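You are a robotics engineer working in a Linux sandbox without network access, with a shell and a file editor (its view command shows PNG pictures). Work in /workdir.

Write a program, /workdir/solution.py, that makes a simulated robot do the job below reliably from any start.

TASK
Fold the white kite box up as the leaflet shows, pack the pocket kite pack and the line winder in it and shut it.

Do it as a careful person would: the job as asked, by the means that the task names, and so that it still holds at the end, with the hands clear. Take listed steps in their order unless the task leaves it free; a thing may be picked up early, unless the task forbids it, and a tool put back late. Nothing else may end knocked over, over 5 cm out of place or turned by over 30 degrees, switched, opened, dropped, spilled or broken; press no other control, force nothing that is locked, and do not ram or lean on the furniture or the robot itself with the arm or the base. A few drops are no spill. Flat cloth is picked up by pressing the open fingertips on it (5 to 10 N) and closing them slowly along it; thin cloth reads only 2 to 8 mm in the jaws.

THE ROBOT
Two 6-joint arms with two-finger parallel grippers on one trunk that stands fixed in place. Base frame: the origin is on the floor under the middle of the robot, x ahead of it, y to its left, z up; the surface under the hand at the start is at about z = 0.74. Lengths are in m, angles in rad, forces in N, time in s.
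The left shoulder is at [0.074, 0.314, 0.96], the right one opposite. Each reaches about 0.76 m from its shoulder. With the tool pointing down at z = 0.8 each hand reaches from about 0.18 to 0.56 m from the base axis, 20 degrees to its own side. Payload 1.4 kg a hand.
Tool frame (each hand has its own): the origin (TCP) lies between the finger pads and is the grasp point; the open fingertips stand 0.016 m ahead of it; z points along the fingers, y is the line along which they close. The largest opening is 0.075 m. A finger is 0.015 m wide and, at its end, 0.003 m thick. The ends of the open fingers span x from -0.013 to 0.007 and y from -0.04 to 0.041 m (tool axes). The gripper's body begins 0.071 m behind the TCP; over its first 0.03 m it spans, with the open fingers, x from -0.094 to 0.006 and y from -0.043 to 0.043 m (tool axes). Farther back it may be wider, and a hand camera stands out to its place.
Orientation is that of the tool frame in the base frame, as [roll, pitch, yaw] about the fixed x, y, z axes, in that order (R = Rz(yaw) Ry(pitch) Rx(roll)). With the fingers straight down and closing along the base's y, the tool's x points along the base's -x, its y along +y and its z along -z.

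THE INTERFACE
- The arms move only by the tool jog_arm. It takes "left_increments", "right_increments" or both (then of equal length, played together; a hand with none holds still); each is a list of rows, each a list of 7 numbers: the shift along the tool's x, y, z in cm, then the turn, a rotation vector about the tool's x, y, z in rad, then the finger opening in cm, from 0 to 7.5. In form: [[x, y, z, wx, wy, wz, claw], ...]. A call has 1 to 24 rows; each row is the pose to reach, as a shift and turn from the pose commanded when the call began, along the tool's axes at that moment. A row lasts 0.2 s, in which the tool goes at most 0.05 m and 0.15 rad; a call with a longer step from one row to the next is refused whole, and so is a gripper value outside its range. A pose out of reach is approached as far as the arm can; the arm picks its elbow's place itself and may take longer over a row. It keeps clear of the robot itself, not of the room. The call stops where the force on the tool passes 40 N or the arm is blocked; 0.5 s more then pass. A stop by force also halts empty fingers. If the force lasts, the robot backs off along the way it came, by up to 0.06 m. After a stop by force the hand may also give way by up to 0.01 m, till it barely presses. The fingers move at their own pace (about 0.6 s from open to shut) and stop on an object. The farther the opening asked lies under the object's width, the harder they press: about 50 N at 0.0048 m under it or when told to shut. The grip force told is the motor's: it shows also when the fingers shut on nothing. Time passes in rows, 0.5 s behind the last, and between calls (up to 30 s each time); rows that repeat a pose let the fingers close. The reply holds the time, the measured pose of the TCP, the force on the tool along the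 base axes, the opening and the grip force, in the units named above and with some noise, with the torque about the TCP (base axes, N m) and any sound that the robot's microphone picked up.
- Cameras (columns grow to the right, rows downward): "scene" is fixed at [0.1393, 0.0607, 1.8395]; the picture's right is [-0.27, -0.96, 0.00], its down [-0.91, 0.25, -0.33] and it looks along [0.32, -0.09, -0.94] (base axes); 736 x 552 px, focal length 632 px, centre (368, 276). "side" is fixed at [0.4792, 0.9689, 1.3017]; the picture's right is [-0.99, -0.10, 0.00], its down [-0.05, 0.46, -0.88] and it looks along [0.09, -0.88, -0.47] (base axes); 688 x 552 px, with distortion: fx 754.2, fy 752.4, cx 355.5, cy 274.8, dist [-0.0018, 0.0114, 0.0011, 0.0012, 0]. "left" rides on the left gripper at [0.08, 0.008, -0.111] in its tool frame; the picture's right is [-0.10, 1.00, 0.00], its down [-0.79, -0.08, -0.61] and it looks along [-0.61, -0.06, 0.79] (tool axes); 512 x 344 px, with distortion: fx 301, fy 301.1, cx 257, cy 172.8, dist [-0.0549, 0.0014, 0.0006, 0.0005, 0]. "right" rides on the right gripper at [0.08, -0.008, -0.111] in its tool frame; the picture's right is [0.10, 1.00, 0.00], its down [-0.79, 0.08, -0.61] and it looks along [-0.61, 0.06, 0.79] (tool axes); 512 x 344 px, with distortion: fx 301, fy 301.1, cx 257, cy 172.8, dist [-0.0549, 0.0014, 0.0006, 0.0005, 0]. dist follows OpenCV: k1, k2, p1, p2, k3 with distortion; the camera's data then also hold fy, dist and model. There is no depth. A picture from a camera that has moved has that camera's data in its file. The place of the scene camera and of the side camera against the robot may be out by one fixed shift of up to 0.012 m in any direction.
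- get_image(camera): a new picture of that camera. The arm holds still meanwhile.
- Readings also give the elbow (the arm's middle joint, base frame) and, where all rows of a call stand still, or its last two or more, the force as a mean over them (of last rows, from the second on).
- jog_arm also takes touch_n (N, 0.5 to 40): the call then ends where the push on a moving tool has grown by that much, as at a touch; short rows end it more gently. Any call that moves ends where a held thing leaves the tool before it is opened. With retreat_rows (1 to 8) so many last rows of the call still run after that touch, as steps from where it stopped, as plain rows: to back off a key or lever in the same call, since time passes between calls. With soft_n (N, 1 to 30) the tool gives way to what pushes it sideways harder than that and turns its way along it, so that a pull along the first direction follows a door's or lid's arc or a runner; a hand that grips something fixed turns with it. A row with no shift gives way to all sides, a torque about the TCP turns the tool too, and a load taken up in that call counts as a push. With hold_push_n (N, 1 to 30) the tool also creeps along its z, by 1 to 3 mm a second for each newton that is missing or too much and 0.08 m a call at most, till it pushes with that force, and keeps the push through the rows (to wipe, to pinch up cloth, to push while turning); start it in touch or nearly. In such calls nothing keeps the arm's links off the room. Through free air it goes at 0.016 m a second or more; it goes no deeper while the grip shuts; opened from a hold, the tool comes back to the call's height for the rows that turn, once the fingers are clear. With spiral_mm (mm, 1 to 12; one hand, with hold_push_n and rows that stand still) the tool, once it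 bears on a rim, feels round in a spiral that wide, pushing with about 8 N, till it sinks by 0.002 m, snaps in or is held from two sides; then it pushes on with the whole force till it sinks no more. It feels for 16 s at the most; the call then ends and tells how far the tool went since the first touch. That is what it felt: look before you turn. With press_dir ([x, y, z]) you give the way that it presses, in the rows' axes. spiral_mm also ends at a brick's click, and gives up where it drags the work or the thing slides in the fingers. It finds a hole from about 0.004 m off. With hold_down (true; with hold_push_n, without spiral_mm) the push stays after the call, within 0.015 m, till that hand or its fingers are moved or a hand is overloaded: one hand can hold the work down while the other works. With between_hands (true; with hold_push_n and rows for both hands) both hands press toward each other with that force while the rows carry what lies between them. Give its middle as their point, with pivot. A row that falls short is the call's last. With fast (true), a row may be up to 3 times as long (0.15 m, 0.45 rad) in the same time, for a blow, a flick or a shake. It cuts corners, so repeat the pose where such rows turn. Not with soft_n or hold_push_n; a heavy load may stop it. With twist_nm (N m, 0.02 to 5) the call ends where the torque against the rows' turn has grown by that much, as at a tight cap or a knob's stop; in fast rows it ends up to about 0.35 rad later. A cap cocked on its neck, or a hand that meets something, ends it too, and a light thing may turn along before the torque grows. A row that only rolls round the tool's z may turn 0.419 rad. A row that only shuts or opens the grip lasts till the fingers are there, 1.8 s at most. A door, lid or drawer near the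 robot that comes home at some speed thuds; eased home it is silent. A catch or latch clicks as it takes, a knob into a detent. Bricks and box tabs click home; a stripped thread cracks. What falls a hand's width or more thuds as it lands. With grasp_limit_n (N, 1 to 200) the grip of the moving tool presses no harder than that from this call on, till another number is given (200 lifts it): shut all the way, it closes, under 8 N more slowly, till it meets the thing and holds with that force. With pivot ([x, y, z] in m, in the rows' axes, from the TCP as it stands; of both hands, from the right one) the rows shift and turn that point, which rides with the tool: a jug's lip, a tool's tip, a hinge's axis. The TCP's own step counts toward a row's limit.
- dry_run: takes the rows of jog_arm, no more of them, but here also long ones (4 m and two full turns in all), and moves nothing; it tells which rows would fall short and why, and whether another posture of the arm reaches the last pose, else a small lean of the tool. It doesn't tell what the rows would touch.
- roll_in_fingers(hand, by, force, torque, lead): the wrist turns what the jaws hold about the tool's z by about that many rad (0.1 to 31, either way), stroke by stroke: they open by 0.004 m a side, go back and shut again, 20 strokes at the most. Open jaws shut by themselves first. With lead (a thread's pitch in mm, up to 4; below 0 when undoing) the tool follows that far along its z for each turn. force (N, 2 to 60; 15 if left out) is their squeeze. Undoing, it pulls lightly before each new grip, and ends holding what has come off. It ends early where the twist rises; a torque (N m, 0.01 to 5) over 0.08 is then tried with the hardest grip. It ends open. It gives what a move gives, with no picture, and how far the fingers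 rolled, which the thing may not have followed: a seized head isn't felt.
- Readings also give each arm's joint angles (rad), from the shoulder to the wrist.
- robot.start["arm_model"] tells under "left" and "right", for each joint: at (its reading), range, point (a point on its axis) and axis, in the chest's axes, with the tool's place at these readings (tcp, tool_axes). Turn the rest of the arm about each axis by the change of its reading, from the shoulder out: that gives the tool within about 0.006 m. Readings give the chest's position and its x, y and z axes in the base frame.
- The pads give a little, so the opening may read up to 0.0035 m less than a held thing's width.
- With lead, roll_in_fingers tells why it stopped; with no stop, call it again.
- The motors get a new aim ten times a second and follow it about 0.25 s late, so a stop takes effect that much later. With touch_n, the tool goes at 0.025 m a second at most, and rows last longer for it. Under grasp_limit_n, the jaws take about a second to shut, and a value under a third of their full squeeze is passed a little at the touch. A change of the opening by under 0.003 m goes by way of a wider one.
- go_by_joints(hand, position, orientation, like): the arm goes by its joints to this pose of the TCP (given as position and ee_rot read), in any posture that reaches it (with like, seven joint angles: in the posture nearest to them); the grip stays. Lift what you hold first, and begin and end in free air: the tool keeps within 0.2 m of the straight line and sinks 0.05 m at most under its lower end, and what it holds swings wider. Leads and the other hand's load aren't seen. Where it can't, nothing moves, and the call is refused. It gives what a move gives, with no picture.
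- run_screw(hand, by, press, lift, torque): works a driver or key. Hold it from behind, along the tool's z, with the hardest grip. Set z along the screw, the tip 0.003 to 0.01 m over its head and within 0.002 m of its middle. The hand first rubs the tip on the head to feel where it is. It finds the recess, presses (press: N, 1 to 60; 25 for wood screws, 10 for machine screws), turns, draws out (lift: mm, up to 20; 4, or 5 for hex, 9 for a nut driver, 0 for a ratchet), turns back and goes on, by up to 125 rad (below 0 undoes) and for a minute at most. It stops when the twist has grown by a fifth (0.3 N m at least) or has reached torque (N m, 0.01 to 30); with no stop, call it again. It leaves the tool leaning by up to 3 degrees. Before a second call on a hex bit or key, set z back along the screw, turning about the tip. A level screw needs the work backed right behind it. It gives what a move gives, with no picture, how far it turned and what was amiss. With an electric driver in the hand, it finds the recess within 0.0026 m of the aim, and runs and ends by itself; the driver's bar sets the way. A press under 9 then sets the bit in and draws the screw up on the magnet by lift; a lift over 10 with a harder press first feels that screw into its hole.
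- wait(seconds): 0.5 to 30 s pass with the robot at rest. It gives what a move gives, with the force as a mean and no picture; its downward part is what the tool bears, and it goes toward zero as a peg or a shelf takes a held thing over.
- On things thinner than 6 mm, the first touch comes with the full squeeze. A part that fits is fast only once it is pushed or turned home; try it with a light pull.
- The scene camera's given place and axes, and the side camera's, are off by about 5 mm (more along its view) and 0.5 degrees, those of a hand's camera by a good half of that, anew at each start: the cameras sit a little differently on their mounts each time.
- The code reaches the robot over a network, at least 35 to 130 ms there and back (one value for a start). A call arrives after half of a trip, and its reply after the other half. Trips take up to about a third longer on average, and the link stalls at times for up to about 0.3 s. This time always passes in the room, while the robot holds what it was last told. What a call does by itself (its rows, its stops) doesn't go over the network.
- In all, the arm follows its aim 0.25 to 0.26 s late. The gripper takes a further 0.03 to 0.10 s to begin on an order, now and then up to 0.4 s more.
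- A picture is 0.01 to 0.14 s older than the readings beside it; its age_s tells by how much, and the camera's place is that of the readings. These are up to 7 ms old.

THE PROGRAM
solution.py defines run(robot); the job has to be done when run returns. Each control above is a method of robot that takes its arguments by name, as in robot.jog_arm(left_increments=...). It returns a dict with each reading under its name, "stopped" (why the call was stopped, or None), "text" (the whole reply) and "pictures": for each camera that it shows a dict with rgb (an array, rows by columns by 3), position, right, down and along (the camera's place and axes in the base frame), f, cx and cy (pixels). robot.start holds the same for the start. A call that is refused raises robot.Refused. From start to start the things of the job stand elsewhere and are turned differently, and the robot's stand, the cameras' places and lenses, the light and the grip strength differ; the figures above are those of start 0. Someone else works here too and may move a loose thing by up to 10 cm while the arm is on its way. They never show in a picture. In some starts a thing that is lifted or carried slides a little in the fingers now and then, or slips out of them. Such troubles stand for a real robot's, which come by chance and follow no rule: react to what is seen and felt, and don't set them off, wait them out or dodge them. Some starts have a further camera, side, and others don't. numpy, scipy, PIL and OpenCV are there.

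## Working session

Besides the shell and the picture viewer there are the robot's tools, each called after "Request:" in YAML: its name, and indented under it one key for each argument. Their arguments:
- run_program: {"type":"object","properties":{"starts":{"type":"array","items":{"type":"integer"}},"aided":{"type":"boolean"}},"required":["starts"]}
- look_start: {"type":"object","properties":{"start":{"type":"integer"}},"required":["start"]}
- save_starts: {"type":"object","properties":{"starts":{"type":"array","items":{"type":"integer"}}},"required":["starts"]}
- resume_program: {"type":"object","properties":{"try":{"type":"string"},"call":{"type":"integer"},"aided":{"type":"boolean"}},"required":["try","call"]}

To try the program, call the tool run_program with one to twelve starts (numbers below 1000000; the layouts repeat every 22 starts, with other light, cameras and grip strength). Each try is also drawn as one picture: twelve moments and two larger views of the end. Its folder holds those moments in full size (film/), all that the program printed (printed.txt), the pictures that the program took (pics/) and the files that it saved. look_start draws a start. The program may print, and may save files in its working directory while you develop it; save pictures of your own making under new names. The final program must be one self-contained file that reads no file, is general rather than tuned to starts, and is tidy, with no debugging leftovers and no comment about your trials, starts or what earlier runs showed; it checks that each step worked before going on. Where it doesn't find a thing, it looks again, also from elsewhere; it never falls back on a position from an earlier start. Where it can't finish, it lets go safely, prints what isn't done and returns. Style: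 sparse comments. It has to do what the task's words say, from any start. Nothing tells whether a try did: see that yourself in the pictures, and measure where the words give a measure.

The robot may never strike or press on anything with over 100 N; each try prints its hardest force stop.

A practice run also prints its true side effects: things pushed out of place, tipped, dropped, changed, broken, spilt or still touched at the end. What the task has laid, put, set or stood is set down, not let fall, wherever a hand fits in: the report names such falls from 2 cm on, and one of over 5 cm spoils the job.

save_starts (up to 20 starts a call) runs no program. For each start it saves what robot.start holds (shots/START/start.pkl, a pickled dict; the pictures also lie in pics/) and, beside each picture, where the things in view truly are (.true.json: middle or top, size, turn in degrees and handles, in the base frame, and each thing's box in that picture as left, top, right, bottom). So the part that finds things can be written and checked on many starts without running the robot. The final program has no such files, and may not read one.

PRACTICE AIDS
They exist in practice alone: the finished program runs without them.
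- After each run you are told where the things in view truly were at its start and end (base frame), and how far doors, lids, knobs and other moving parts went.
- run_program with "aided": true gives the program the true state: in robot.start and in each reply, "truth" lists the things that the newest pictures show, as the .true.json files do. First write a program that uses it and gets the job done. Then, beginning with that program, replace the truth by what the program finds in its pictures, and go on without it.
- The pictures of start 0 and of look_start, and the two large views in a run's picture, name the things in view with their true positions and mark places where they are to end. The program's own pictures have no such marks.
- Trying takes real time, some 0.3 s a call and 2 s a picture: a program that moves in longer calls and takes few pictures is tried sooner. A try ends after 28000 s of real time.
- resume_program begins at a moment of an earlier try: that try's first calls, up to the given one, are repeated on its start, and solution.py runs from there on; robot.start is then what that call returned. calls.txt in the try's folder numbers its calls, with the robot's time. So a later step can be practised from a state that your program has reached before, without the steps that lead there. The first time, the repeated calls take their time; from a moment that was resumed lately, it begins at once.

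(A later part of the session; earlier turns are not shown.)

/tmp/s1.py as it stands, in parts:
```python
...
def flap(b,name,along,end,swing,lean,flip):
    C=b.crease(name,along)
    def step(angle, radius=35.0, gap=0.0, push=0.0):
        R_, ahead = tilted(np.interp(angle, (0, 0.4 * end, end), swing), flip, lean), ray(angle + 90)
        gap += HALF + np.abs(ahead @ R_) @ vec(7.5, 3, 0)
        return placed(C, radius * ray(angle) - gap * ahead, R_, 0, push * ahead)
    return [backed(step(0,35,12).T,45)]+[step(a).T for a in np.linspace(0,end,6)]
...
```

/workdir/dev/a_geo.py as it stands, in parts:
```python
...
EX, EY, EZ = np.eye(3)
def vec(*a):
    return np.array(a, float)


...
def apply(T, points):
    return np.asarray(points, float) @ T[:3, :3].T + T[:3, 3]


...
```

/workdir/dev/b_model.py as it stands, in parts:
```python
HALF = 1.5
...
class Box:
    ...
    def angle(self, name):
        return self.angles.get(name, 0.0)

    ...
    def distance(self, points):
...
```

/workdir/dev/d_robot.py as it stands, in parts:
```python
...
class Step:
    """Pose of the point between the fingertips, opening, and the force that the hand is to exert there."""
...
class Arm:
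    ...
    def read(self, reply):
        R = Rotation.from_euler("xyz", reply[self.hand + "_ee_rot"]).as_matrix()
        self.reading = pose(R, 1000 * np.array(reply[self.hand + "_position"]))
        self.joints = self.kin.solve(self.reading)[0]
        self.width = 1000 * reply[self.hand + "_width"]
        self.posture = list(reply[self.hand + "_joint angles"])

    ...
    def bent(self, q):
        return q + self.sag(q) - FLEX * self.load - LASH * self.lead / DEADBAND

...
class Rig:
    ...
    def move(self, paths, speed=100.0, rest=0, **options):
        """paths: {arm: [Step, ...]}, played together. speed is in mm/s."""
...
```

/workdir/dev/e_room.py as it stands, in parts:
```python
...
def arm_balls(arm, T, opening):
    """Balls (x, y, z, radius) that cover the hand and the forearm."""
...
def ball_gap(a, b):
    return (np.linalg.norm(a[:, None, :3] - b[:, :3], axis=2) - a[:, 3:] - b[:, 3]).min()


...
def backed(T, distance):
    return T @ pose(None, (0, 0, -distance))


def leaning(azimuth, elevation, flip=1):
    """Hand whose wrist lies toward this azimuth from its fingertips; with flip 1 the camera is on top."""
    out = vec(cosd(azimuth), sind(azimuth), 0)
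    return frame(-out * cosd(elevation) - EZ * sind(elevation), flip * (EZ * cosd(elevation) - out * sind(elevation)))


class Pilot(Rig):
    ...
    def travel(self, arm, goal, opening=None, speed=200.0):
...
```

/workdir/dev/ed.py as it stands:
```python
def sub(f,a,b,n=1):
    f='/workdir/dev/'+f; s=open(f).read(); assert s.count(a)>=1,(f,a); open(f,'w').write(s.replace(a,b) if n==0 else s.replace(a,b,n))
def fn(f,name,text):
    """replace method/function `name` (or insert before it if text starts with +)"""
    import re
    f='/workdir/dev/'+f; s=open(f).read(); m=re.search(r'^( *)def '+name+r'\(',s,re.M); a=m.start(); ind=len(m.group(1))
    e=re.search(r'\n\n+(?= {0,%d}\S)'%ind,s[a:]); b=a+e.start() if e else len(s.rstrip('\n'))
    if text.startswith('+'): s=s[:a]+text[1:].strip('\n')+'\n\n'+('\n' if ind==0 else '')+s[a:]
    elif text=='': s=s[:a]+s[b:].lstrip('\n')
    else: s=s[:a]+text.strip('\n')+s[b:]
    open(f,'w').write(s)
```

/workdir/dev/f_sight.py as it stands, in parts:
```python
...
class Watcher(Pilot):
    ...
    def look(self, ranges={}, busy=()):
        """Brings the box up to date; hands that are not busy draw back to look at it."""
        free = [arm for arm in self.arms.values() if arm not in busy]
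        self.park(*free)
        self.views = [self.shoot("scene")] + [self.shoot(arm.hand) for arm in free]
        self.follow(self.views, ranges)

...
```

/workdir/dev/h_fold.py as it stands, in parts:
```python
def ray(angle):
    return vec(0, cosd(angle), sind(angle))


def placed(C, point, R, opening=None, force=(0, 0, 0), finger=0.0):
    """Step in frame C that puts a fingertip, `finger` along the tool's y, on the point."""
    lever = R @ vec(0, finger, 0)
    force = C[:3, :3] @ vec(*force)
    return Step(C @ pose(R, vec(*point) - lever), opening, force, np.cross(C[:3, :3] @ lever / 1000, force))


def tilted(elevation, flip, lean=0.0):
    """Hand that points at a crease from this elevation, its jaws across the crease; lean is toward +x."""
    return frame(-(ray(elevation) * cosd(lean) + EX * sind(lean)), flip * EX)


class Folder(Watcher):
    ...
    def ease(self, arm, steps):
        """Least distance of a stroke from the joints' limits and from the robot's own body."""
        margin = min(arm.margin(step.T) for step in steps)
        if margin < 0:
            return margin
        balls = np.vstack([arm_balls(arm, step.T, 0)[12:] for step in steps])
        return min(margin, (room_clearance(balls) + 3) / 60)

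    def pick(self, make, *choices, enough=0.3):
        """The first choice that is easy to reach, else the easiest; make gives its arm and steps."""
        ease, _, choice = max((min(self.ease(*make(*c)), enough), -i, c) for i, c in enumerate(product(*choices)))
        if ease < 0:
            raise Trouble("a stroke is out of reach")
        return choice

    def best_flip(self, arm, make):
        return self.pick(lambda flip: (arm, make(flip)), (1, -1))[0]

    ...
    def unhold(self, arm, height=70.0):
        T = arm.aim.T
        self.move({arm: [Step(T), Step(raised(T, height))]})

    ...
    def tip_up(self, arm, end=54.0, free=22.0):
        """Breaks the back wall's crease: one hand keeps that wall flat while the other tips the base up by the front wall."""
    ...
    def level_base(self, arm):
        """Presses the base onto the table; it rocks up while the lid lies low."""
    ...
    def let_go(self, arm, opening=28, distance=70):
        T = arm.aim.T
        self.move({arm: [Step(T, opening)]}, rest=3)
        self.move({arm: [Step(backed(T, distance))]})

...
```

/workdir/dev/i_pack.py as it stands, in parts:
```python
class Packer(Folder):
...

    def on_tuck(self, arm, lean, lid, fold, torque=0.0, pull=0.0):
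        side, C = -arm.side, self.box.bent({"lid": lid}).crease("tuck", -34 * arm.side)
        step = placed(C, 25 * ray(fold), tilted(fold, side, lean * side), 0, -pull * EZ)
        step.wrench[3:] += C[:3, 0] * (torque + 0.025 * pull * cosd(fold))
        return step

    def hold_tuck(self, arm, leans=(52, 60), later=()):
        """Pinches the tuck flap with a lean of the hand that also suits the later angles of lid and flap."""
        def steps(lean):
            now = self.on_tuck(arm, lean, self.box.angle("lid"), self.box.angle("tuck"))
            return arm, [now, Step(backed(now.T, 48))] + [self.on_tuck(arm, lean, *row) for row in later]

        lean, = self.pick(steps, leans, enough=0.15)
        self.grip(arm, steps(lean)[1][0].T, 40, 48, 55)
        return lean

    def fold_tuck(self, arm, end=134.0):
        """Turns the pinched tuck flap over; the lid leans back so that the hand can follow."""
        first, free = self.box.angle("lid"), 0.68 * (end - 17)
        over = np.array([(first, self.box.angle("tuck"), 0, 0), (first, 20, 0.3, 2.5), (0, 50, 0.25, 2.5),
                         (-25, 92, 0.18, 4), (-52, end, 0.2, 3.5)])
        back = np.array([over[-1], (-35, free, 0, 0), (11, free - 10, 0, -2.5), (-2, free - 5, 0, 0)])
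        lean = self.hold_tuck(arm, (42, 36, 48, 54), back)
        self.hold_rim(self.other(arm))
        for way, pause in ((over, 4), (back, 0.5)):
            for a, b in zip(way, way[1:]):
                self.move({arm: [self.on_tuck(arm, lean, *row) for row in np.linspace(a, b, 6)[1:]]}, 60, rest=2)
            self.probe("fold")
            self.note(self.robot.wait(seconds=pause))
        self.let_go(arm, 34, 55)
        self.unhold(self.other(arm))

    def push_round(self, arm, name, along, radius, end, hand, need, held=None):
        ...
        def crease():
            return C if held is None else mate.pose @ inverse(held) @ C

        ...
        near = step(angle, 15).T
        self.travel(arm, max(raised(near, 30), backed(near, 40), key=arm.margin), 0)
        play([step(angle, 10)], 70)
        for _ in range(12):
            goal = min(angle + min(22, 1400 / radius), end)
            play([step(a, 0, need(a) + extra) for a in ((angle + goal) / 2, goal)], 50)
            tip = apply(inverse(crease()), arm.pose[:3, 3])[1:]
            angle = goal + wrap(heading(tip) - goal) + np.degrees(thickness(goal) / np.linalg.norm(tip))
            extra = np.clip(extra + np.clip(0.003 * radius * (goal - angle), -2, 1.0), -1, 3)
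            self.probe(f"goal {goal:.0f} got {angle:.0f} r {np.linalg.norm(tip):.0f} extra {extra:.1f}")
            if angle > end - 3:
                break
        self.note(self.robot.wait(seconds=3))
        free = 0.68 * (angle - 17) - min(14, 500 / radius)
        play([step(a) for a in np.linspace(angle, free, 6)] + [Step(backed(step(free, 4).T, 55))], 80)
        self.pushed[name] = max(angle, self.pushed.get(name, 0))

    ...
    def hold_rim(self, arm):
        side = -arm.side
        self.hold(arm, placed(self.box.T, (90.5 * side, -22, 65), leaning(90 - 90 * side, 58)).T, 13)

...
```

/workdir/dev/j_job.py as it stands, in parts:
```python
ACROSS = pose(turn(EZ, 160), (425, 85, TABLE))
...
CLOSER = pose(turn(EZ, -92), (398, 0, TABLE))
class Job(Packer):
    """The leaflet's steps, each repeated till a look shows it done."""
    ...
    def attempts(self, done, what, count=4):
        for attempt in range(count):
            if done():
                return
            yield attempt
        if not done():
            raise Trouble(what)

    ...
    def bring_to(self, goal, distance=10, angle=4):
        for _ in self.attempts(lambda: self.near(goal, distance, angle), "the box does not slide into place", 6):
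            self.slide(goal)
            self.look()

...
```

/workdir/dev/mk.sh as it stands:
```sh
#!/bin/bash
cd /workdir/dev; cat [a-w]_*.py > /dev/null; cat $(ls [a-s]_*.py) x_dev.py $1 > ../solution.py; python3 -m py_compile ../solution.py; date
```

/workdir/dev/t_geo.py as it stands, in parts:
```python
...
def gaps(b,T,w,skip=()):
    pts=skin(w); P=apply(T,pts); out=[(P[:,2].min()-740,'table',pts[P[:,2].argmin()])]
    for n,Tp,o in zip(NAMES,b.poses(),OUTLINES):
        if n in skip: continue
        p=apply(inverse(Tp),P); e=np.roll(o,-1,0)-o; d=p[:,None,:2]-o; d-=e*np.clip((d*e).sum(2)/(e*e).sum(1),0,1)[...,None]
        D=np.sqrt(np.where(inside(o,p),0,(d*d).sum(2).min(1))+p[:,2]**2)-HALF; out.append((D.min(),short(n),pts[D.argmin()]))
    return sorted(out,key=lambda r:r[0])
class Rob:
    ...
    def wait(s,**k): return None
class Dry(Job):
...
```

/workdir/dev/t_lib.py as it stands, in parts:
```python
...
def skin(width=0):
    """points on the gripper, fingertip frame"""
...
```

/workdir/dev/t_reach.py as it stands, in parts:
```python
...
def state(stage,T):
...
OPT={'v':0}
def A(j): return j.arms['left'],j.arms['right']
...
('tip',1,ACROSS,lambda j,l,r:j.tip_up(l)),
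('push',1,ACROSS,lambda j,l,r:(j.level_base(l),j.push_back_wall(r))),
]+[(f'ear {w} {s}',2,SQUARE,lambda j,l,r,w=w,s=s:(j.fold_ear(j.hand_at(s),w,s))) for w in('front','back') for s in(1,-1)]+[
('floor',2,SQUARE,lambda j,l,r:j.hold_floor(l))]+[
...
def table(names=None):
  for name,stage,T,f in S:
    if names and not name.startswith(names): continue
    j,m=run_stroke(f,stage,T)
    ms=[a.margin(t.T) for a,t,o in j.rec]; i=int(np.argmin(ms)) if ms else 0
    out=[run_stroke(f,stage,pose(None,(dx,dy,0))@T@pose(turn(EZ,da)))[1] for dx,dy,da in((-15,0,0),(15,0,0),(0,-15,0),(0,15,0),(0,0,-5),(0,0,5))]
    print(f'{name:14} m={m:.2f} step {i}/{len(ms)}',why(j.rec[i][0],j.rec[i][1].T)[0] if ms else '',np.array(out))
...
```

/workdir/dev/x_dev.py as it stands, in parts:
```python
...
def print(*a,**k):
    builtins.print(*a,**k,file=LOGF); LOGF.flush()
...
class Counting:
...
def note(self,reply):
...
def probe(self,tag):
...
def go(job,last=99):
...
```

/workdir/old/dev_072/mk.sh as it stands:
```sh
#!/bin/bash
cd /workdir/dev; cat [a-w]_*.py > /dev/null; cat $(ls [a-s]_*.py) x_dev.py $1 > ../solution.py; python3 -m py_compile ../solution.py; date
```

```bash
cd /workdir && cat > /tmp/e.py <<'E'
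exec(open('/workdir/dev/ed.py').read())
fn('h_fold.py','push_back_wall','''
    def push_back_wall(self, arm, along=35.0):
        """Gets under the lid and pushes the back wall up, while the other hand holds the base down."""
        C = self.box.crease("back")

        def step(flip, radius, angle, push=0.0):
            point = radius * ray(angle) + 4 * ray(angle - 90) + along * np.interp(radius, (60, 190), (1, -0.3)) * EX
            R = tilted(np.interp(angle, (25, 80, 120), (40, 38, 72)), flip)
            return placed(C, point, R, 0, push * (ray(angle + 90) - 0.2 * ray(angle)))

        way = [(225, 8), (190, 7), (190, 25, 0.5), (175, 45, 1), (150, 62, 1), (130, 72, 1.2), (90, 76, 1.5)]
        way += [(52, angle, 3) for angle in (78, 92, 105, 118)] + [(52, 100, 2), (52, 80, 1), (52, 56), (130, 45)]
        flip = self.best_flip(arm, lambda flip: [step(flip, *row) for row in way])
        self.travel(arm, step(flip, *way[0]).T, 0)
        self.move({arm: [step(flip, *row) for row in way]}, 70)

    def swing_back_wall(self, arm, end=147.0):
        """Pinches the tuck flap and swings lid and back wall far over, with the base pressed to the table."""
        first, fold, free = self.box.angle("back"), self.box.angle("tuck"), 0.68 * (end - 17)

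        def step(lean, angle, press=0.0):
            C = self.box.bent({"back": angle}).crease("tuck")
            return Step(placed(C, 24 * ray(fold), tilted(fold, 1, lean)).T, 0, -press * EZ)

        lean, = self.pick(lambda lean: (arm, [step(lean, a) for a in np.linspace(first, end, 5)]), (40, 50, 32))
        self.grip(arm, step(lean, first).T, 55, 55, 45)
        self.move({arm: [step(lean, a, 3.5) for a in np.linspace(first + 2, end, 16)]}, 90)
        self.probe("pushed")
        self.note(self.robot.wait(seconds=5))
        self.move({arm: [step(lean, a, 1) for a in np.linspace(end, free, 10)]}, 110)
        self.let_go(arm, 55, 60)
''')
s=open('/workdir/dev/i_pack.py').read()
fn('i_pack.py','grip','')
fn('h_fold.py','hold','''+
    def grip(self, arm, T, opening, distance, force):
        self.travel(arm, backed(T, distance), opening)
        self.move({arm: [Step(T, opening)]}, 70)
        self.move({arm: [Step(T, 0)]}, rest=5, grasp_limit_n=force)
''')
fn('j_job.py','raise_back','''
    def raise_back(self):
        for _ in self.attempts(lambda: self.box.angle("back") > 48, "the back wall does not rise", 5):
            if not self.broken:
                self.tip_up(self.left)
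                self.box = self.box.bent({"back": 22})
            self.level_base(self.left)
            self.look({"back": (0, 85)}, [self.left])
            self.broken = self.box.angle("back") > 13
            if self.broken:
                self.push_back_wall(self.right)
                self.box = self.box.bent({"back": 61})
            self.unhold(self.left)
            if self.broken:
                self.look({"back": (10, 85)})
        for attempt in self.attempts(lambda: self.box.angle("back") > 80, "the back wall does not stand"):
            self.bring_to(ACROSS, 40, 12)
            self.swing_back_wall(self.left, 147 + 2 * attempt)
            self.box = self.box.bent({"back": 85, ("back ear", 1): -11, ("back ear", -1): -11})
            self.look({"back": (40, 100), "lid": (-15, 30), "tuck": (-15, 30), ("back ear", 1): (-28, 5), ("back ear", -1): (-28, 5)})
''')
E
python3 /tmp/e.py; sed -n 1,14p dev/i_pack.py; cat > /tmp/t3.py <<'E'
exec(open('/workdir/dev/t_reach.py').read().split("if __name__")[0])
def row(T,along,lean,rad,lid,fold,side=1):
    b=state(6,T).bent({'lid':lid,'tuck':fold}); C=b.crease('tuck',along)
    t=placed(C,rad*ray(fold),tilted(fold,side,lean*side)).T
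    g=[x for x in gaps(b,t,3,('tuck',)) if x[1] in('w+','w-')]
    j=JJ; return g[0][0],j.ease(j.arms['right'],[Step(t)]),g[0][2]
JJ=Dry(state(6,CLOSER))
for along in (34,17,0,-17):
  for lean in (24,30,36,42,48):
    o=[row(CLOSER,along,lean,25,*r) for r in ((0,0),(0,50),(-25,92),(-40,115),(-52,134),(-35,80),(11,70))]
    print(along,lean,'gap',[round(x[0]) for x in o],'m',[round(x[1],2) for x in o],o[4][2].round())
E
python3 /tmp/t3.py
```

```text
class Packer(Folder):
    """Packs the things, folds the lid's flaps and shuts the box."""

    def __init__(self, robot):
        super().__init__(robot)
        self.carried, self.held, self.pushed = None, {}, {}

    def nearer(self, T):
        return self.arms["left" if T[1, 3] > 0 else "right"]

34 24 gap [49, 46, 25, 17, 10, 33, 40] m [np.float64(0.25), np.float64(0.89), np.float64(0.76), np.float64(0.51), np.float64(0.23), np.float64(0.96), np.float64(0.19)] [  9.  25. -70.]
34 30 gap [49, 45, 20, 11, 3, 28, 37] m [np.float64(0.38), np.float64(0.82), np.float64(0.71), np.float64(0.45), np.float64(0.18), np.float64(0.94), np.float64(0.17)] [  9.  25. -70.]
34 36 gap [49, 44, 15, 5, 0, 24, 33] m [np.float64(0.49), np.float64(0.77), np.float64(0.67), np.float64(0.4), np.float64(0.14), np.float64(0.91), np.float64(0.15)] [  9.  25. -70.]
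34 42 gap [48, 42, 10, 1, 0, 21, 30] m [np.float64(0.61), np.float64(0.72), np.float64(0.64), np.float64(0.35), np.float64(0.11), np.float64(0.89), np.float64(0.09)] [  9.  21. -63.]
34 48 gap [47, 40, 6, -1, -1, 17, 27] m [np.float64(0.72), np.float64(0.68), np.float64(0.59), np.float64(0.32), np.float64(0.09), np.float64(0.88), np.float64(0.05)] [  9.  18. -56.]
17 24 gap [63, 60, 39, 31, 26, 44, 51] m [np.float64(0.22), np.float64(0.95), np.float64(0.82), np.float64(0.55), np.float64(0.27), np.float64(0.99), np.float64(0.22)] [  9.  26. -77.]
17 30 gap [63, 58, 33, 24, 18, 39, 46] m [np.float64(0.36), np.float64(0.87), np.float64(0.76), np.float64(0.48), np.float64(0.22), np.float64(0.96), np.float64(0.21)] [  9.  26. -77.]
17 36 gap [62, 56, 27, 17, 9, 34, 41] m [np.float64(0.49), np.float64(0.81), np.float64(0.71), np.float64(0.42), np.float64(0.17), np.float64(0.94), np.float64(0.18)] [  9.  26. -84.]
17 42 gap [60, 52, 20, 9, 0, 27, 36] m [np.float64(0.62), np.float64(0.76), np.float64(0.66), np.float64(0.38), np.float64(0.14), np.float64(0.92), np.float64(0.13)] [  9.  26. -84.]
17 48 gap [58, 47, 14, 2, -1, 21, 30] m [np.float64(0.75), np.float64(0.72), np.float64(0.6), np.float64(0.34), np.float64(0.12), np.float64(0.91), np.float64(0.08)] [  9.   2. -77.]
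0 24 gap [79, 74, 52, 37, 29, 58, 63] m [np.float64(0.17), np.float64(1.01), np.float64(0.84), np.float64(0.58), np.float64(0.31), np.float64(1.01), np.float64(0.26)] [  66.   25. -110.]
0 30 gap [78, 71, 47, 35, 30, 52, 58] m [np.float64(0.35), np.float64(0.93), np.float64(0.81), np.float64(0.51), np.float64(0.26), np.float64(0.98), np.float64(0.25)] [  66.   25. -110.]
0 36 gap [76, 66, 40, 30, 23, 45, 51] m [np.float64(0.49), np.float64(0.86), np.float64(0.74), np.float64(0.45), np.float64(0.21), np.float64(0.96), np.float64(0.22)] [  9.  26. -91.]
0 42 gap [73, 61, 33, 21, 14, 38, 44] m [np.float64(0.63), np.float64(0.8), np.float64(0.67), np.float64(0.4), np.float64(0.17), np.float64(0.94), np.float64(0.16)] [  9.  26. -91.]
0 48 gap [69, 54, 25, 12, 6, 31, 38] m [np.float64(0.77), np.float64(0.76), np.float64(0.61), np.float64(0.36), np.float64(0.15), np.float64(0.93), np.float64(0.11)] [  9.  26. -91.]
-17 24 gap [67, 64, 47, 29, 18, 54, 61] m [np.float64(-0.02), np.float64(1.07), np.float64(0.86), np.float64(0.62), np.float64(0.35), np.float64(1.03), np.float64(0.29)] [  66.   25. -110.]
-17 30 gap [68, 64, 38, 22, 14, 45, 52] m [np.float64(0.3), np.float64(0.98), np.float64(0.83), np.float64(0.54), np.float64(0.29), np.float64(1.0), np.float64(0.29)] [  66.   25. -110.]
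-17 36 gap [69, 61, 30, 20, 18, 36, 44] m [np.float64(0.48), np.float64(0.91), np.float64(0.76), np.float64(0.48), np.float64(0.25), np.float64(0.98), np.float64(0.26)] [  66.   25. -110.]
-17 42 gap [69, 53, 26, 23, 23, 30, 37] m [np.float64(0.63), np.float64(0.85), np.float64(0.69), np.float64(0.43), np.float64(0.21), np.float64(0.96), np.float64(0.2)] [  66.   25. -110.]
-17 48 gap [63, 45, 26, 26, 15, 28, 32] m [np.float64(0.78), np.float64(0.8), np.float64(0.63), np.float64(0.38), np.float64(0.18), np.float64(0.95), np.float64(0.15)] [   7.   45. -115.]
```

```bash
cd /workdir && for s in 5 8; do echo "=== $s"; cut -c1-200 runs/072_start$s/log.txt | sed -n '/pack the line winder/,$p' | grep -v "goal" | head -60; done
```

```text
=== 5
== state10 at call 529: pack the line winder (cpu 45)
550 fold_flaps [403, -7] -88 e[-5, 6]-0 w+=90 F85 B85 q0.65
571 fold_flaps [402, -6] -88 e[-5, 5]-0 w-=93(-2) F85 B84 q0.61
584   fold [414, -6] -84 front=84 back=83 lid=-33 tuck=120 w+=83
      l tip [-90.5 -19.9  61.3] aim [-90.5 -22.   65. ] F [ -1.2  -1.4 -10.4] w 0.0
      r tip [ 25.7 128.6 148.1] aim [ 34.  131.2 124.3] F [-3.4  9.  -6.6] w 2.0
590   fold [410, -9] -87 back=86 lid=2 tuck=69
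      l tip [-90.2 -19.9  61.3] aim [-90.5 -22.   65. ] F [ -1.4  -1.5 -10.2] w 0.0
600 fold_flaps [410, -9] -87 e[-5, 5]+0 w-=93(-4) F85 B83 q0.57
== state11 at call 600: fold the lid's flaps (cpu 52)
612 bring_to [404, -6] -91 e[-5, 5]-1  F85 B83 q0.63
632 close [348, -8] -114 e[-6, 4]-0 lid=7(+3) w+=83(-5) F86 B90 q0.53
644 bring_to [401, -5] -92 e[-4, 5]+0  F86 B89 q0.57
664 close [330, -2] -123 e[-5, 6]+0 lid=8 F87 B92 q0.50
676 bring_to [401, -4] -92 e[-4, 5]+0 lid=8(+3) F87 B90 q0.57
696 close [331, 0] -120 e[-5, 5]+1 lid=9(+5) F88 B88 q0.54
TROUBLE 696 Trouble('the lid does not come down') ['close:1792', 'attempts:1646']
705 carry_out [331, 0] -120 e[-5, 6]+0 back=91 F88 B90 q0.52
717 bring_to [401, -5] -92 e[-5, 5]-0 front=87 lid=8(+3) tuck=69(+3) F88 B89 q0.57
737 close [326, 2] -121 e[-5, 4]+1 lid=10(+4) t+=82 i+=97 F89 B89 q0.53
749 bring_to [401, -4] -92 e[-4, 6]-0 lid=6(+3) F88 B89 q0.57
769 close [327, 2] -121 e[-5, 6]+0 lid=10 F90 B92 q0.52
781 bring_to [364, -61] -126 e[-5, 4]+0 front=91 lid=5(-2) tuck=56(+4) t-=91(-9) F92 B93 q0.61
  TRACKFAIL t-
793 bring_to [402, -9] -92 e[-5, 5]+0 lid=6(+4) tuck=61 i-=88(+10) F91 B89 q0.56
  TRACKFAIL i-
813 close [325, -3] -119 e[-4, 5]+0 lid=10(+3) i-=88(+10) F92 B90 q0.55
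  TRACKFAIL i-
TROUBLE 813 Trouble('the lid does not come down') ['close:1792', 'attempts:1646']
FAILED 817 Trouble('the lid does not come down') ['carry_out:1822', 'close:1792', 'attempts:1646']
    [325, -3] -119 
=== 8
== state10 at call 533: pack the line winder (cpu 46)
554 fold_flaps [395, -3] -90 e[3, 0]-0 w+=95 F86 B85 q0.63
575 fold_flaps [393, -1] -90 e[3, -1]+0 w-=91 F86 B85 q0.63
588   fold [398, -1] -88 back=83 lid=-42 tuck=128 w+=80
      l tip [-91.  -22.7  63.5] aim [-90.5 -22.   65. ] F [  1.1   1.6 -13.8] w 0.0
      r tip [ 30.2 126.7 137.4] aim [ 34.  129.4 125.4] F [-3.   7.9 -5.7] w 2.2
594   fold [396, -3] -89 lid=2 tuck=73
      l tip [-91.  -22.8  63.6] aim [-90.5 -22.   65. ] F [  1.4   2.  -14.2] w 0.0
604 fold_flaps [396, -3] -89 e[2, -1]-0 w+=80(+14) F86 B81 q0.57
  TRACKFAIL w+
== state11 at call 604: fold the lid's flaps (cpu 53)
    609 miss 5.4 0.019 right push_round
624 close [355, -12] -112 e[2, -1]-0 lid=6(+2) w+=82 F87 B90 q0.61
636 bring_to [394, -1] -92 e[3, -1]-1 w-=91(+3) F86 B89 q0.57
656 close [316, 8] -122 e[4, -2]+0 t+=82 i+=97 F86 B90 q0.57
668 bring_to [391, 3] -92 e[3, -1]-0 w-=91(+3) F87 B89 q0.61
689 close [314, 9] -124 e[3, -1]+0 lid=7(+3) F86 B90 q0.53
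TROUBLE 689 Trouble('the lid does not come down') ['close:1792', 'attempts:1646']
698 carry_out [314, 9] -124 e[3, -1]+0 back=91(-2) lid=7(+4) F86 B89 q0.53
710 bring_to [391, 1] -92 e[3, -1]-0 lid=7(+3) w+=82(+3) w-=90(+3) F87 B89 q0.57
732 close [320, 5] -124 e[3, -1]+0  F86 B90 q0.56
744 bring_to [392, 1] -92 e[3, -1]-1 lid=7(+3) w-=90(+4) F87 B89 q0.58
765 close [321, 6] -123 e[3, -2]-0 t+=84(-2) i+=96(+2) F86 B90 q0.56
777 bring_to [391, 2] -92 e[4, -1]-0 lid=8(+3) w-=90(+3) F87 B89 q0.57
798 close [316, 10] -121 e[4, -2]-0 lid=8(+3) F86 B90 q0.56
TROUBLE 798 Trouble('the lid does not come down') ['close:1792', 'attempts:1646']
FAILED 802 Trouble('the lid does not come down') ['carry_out:1822', 'close:1792', 'attempts:1646']
    [316, 10] -121 
```

```bash
cd /workdir && cut -c1-200 runs/072_start8/log.txt | sed -n '/fold the lid.s flaps/,$p' | head -18; ls runs | grep -E "^0(59|60|61)"; for f in runs/059*/log.txt runs/060*/log.txt runs/059*/printed.txt runs/060*/printed.txt; do echo $f; head -60 $f | cut -c1-170; done 2>/dev/null | head -90
```

```text
== state11 at call 604: fold the lid's flaps (cpu 53)
    609 miss 5.4 0.019 right push_round
    goal 21 got 27 r 89 extra -1.0
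    goal 42 got 40 r 92 extra -0.5
    goal 55 got 46 r 89 extra 0.5
    goal 61 got 53 r 87 extra 1.5
    goal 68 got 73 r 91 extra 0.2
624 close [355, -12] -112 e[2, -1]-0 lid=6(+2) w+=82 F87 B90 q0.61
636 bring_to [394, -1] -92 e[3, -1]-1 w-=91(+3) F86 B89 q0.57
    goal 24 got 30 r 92 extra -1.0
    goal 45 got 38 r 92 extra 0.0
    goal 53 got 45 r 89 extra 1.0
    goal 61 got 56 r 87 extra 2.0
    goal 71 got 77 r 99 extra 0.3
656 close [316, 8] -122 e[4, -2]+0 t+=82 i+=97 F86 B90 q0.57
668 bring_to [391, 3] -92 e[3, -1]-0 w-=91(+3) F87 B89 q0.61
    goal 25 got 30 r 92 extra -1.0
    goal 45 got 36 r 91 extra 0.0
059_start11
060_start11
061_start11
061_start16
061_start17
061_start3
runs/059_start11/log.txt
506  [389, 13] -87 front=84 back=87 lid=2 tuck=68 fe+=90 be+=90 w+=91 o+=90 t+=83 i+=96 fe-=89 be-=90 w-=90 o-=90 t-=84 i-=96
513 goal 18 got 22 r 91 extra -1.0 [384, 10] -90 lid=18
515 goal 38 got 34 r 92 extra 0.0 [383, 10] -91 back=91 lid=23
517 goal 49 got 47 r 91 extra 0.5 [383, 10] -91 back=87 lid=38
519 goal 62 got 62 r 91 extra 0.4 [383, 10] -91 lid=56
521 goal 68 got 68 r 91 extra 0.5 [383, 10] -91 lid=63
526 lowered [383, 10] -91 lid=36
531 held [383, 10] -91 back=91
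      l tip [-91.1 -24.5  62.7] aim [-90.5 -22.   65. ] F [ -0.2  -0.2 -11.7] w 0.0
536 lid [383, 10] -91 lid=49 tuck=72
      l tip [-91.1 -24.6  62.6] aim [-90.5 -22.   65. ] F [ -0.2  -0.2 -11.7] w 0.0
      r tip [  0.8 -40.6 116.9] aim [  0.  -39.5 117.4] F [ 0.  -0.7  0. ] w 66.4
539 tuck [382, 9] -91 lid=61 tuck=85
      l tip [-92.  -23.6  62.5] aim [-91.5 -21.   65. ] F [ -0.2  -0.2 -11.6] w 0.0
      r tip [ -0.1 -38.9 106.4] aim [ -1.  -25.4 110.9] F [ 0.4 -0.1 -0.2] w 32.8
542 in [382, 9] -91 front=91 lid=80 tuck=83
      l tip [-92.  -23.7  62.5] aim [-91.5 -21.   65. ] F [ -0.3  -0.2 -11.3] w 0.0
      r tip [ -2.5 -49.7  74.5] aim [ -1.  -38.4  76.7] F [-1.5  3.4 -4.6] w 32.8
545 down [382, 9] -91 lid=85 tuck=65
      l tip [-91.9 -23.8  62.5] aim [-91.5 -21.   65. ] F [ -0.3  -0.2 -11.4] w 0.0
      r tip [ -0.7 -53.7  71.2] aim [ -1.  -60.8  64.6] F [-1.7  1.  -4.4] w 60.2
548 pressed [382, 9] -91 lid=86 tuck=48
      l tip [-91.9 -23.6  62.4] aim [-91.5 -21.   65. ] F [ -0.4  -0.3 -11.2] w 0.0
      r tip [ -3.8 -51.8  70.1] aim [ -1.  -60.9  60. ] F [ -1.3   0.6 -12.4] w 60.2
555 end [383, 9] -91 lid=54 tuck=58
558 end [383, 9] -91 
runs/060_start11/log.txt
530  [383, 10] -91 front=84 back=87 lid=36 tuck=68 fe+=90 be+=90 w+=91 o+=90 t+=83 i+=96 fe-=90 be-=90 w-=90 o-=90 t-=84 i-=96
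538 tuck [383, 10] -91 back=90 lid=49 tuck=110
      l tip [-89.9 -23.8  63. ] aim [-90.5 -22.   65. ] F [ -0.1   0.1 -11.6] w 0.0
      r tip [ -0.4 -21.3 121.3] aim [ -0.   -2.4 120.9] F [-0.1  1.8 -0.6] w 24.2
541 over [383, 10] -91 lid=62 tuck=114
      l tip [-89.9 -23.8  63. ] aim [-90.5 -22.   65. ] F [ -0.1   0.1 -11.6] w 0.0
      r tip [ -2.6 -31.1 102.8] aim [ -0.  -14.7 104.9] F [ 0.9  1.  -0.3] w 25.9
544 in [383, 10] -91 lid=84
      l tip [-89.9 -23.6  63.1] aim [-90.5 -22.   65. ] F [ -0.2   0.  -11.4] w 0.0
      r tip [ -5.2 -39.5  67.9] aim [ -0.  -25.5  76.8] F [-0.3  2.3 -2. ] w 25.9
547 down [383, 10] -90 lid=88 tuck=90
      l tip [-90.3 -22.1  63.2] aim [-90.9 -20.4  65. ] F [ -0.4  -0.2 -11.2] w 0.0
      r tip [ -0.8 -47.2  71.3] aim [ -0.9 -52.4  72.4] F [-0.6  0.2 -2.6] w 64.4
550 pressed [383, 10] -90 lid=93 tuck=86
      l tip [-90.1 -21.9  63.1] aim [-90.9 -20.4  65. ] F [ -0.6  -0.4 -10.9] w 0.0
      r tip [ -2.1 -47.6  66.3] aim [ -0.9 -52.8  68.2] F [ 1.  -1.2 -6.8] w 64.3
557 end [383, 10] -90 
560 end [383, 10] -90 
runs/059_start11/printed.txt
runs/060_start11/printed.txt
```

```bash
cd /workdir && cat > /tmp/t4.py <<'E'
exec(open('/workdir/dev/t_reach.py').read().split("if __name__")[0])
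JJ=Dry(state(7,CLOSER)); l,r=A(JJ); JJ.hold_rim(l); H=l.aim.T
def row(T,along,rad,a,l0=64,e0=-13,gap=0,side=1):
    b=state(7,T).bent({'lid':a,'back':86}); C=b.crease('lid',along)
    R=tilted(np.interp(a,(0,68),(e0,8)),side,np.interp(a,(0,50),(l0,25))*side)
    th=HALF+np.abs(ray(a+90)@R)@vec(7.5,3,0)
    t=placed(C,rad*ray(a)-(th+gap)*ray(a+90),R).T
    g=gaps(b,t,0); pts=skin(0); far=pts[pts[:,2]<-25]
    return round(b.distance(apply(t,far)).min()),round(float(JJ.ease(r,[Step(t)])),2),round(ball_gap(arm_balls(r,t,0),arm_balls(l,H,0)))
for along in (36,15,0,-20):
  for rad in (92,100):
    print(along,rad,row(CLOSER,along,rad,0,gap=15),[row(CLOSER,along,rad,a) for a in (0,20,40,60,74)])
E
python3 /tmp/t4.py
```

```text
36 92 (9, 0.41, 144) [(-1, 0.41, 135), (5, 0.69, 113), (12, 0.73, 71), (18, 0.86, 48), (21, 1.01, 45)]
36 100 (11, 0.41, 141) [(-1, 0.41, 132), (6, 0.7, 111), (15, 0.71, 73), (20, 0.86, 50), (22, 1.01, 44)]
15 92 (7, 0.42, 130) [(-1, 0.43, 120), (5, 0.71, 94), (12, 0.73, 52), (18, 0.86, 27), (21, 1.0, 24)]
15 100 (11, 0.42, 127) [(-1, 0.42, 117), (6, 0.71, 93), (15, 0.72, 54), (20, 0.85, 30), (22, 1.01, 24)]
0 92 (7, 0.43, 120) [(-1, 0.44, 110), (5, 0.72, 81), (12, 0.73, 39), (18, 0.85, 13), (21, 0.99, 10)]
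0 100 (11, 0.43, 118) [(-1, 0.44, 107), (6, 0.72, 80), (15, 0.72, 42), (20, 0.85, 17), (22, 1.0, 9)]
-20 92 (7, 0.45, 109) [(-1, 0.46, 97), (5, 0.73, 64), (12, 0.73, 23), (18, 0.83, -4), (21, 0.98, -10)]
-20 100 (11, 0.45, 106) [(-1, 0.46, 95), (6, 0.73, 63), (15, 0.72, 25), (20, 0.83, 0), (22, 0.98, -11)]
```

```bash
cd /workdir && cat > /tmp/e.py <<'E'
exec(open('/workdir/dev/ed.py').read())
f='i_pack.py'
sub(f,'''    def on_tuck(self, arm, lean, lid, fold, torque=0.0, pull=0.0):
        side, C = -arm.side, self.box.bent({"lid": lid}).crease("tuck", -34 * arm.side)''','''    def on_tuck(self, arm, along, lean, lid, fold, torque=0.0, pull=0.0):
        side, C = -arm.side, self.box.bent({"lid": lid}).crease("tuck", -along * arm.side)''')
fn(f,'hold_tuck','''
    def hold_tuck(self, arm, along=34.0, leans=(52, 60), later=()):
        """Pinches the tuck flap with a lean of the hand that also suits the later angles of lid and flap."""
        def steps(lean):
            now = self.on_tuck(arm, along, lean, self.box.angle("lid"), self.box.angle("tuck"))
            return arm, [now, Step(backed(now.T, 48))] + [self.on_tuck(arm, along, lean, *row) for row in later]

        lean, = self.pick(steps, leans, enough=0.15)
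        self.grip(arm, steps(lean)[1][0].T, 40, 48, 55)
        return lean
''')
sub(f,"self.hold_tuck(arm, (42, 36, 48, 54), back)","self.hold_tuck(arm, 0, (34, 40, 28, 46), back)")
sub(f,"self.on_tuck(arm, lean, *row) for row in np.linspace(a, b, 6)","self.on_tuck(arm, 0, lean, *row) for row in np.linspace(a, b, 6)")
sub(f,"-2, 1.0), -1, 3)","-2, 1.0), -1, 105 / radius)")
sub(f,"leaning(90 - 90 * side, 58)).T, 13)","leaning(90 - 90 * side, 58)).T, 15)")
sub('t_reach.py',"(j.level_base(l),j.push_back_wall(r))),","(j.level_base(l),j.push_back_wall(r))),\n('swing',1,ACROSS,lambda j,l,r:(j.box.angles.update(back=61),j.swing_back_wall(l))),")
E
python3 /tmp/e.py; python3 dev/t_reach.py push swing tuck hold lower shut; cat > dev/e1.py <<'E'
def run(robot):
    OPT.update(cap=900, probe=('pushed','fold','tuck','over','in','down','pressed'))
    go(Job(Counting(robot)))
E
dev/mk.sh e1.py
```

```text
[[-148.  -88.    2.  -88.    2. -118.]
 [ 173.  118.  175.   88.  178.  118.]]
push           m=0.35 step 0/23 [ 39.  49.  69.  68. 105.  20.] [0.39 0.31 0.31 0.39 0.4  0.31]
swing          m=0.48 step 0/31 [ 68.  36.  70.  61. 137.  31.] [0.45 0.49 0.42 0.47 0.45 0.32]
hold tuck      m=0.54 step 0/5 [ 15.  30.  76.  57.  40. -66.] [0.58 0.49 0.58 0.5  0.37 0.68]
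tuck           m=0.21 step 5/46 [ 13.  28. 123.  21.  59. 106.] [0.16 0.22 0.16 0.2  0.23 0.09]
lower          m=0.44 step 0/19 [ 15.  43.  71.  51.  28. -57.] [0.44 0.43 0.43 0.45 0.46 0.39]
shut           m=0.49 step 6/40 [ 32.  41.  73.  60.  54. -51.] [0.54 0.43 0.48 0.49 0.59 0.39]
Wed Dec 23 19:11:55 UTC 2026
```

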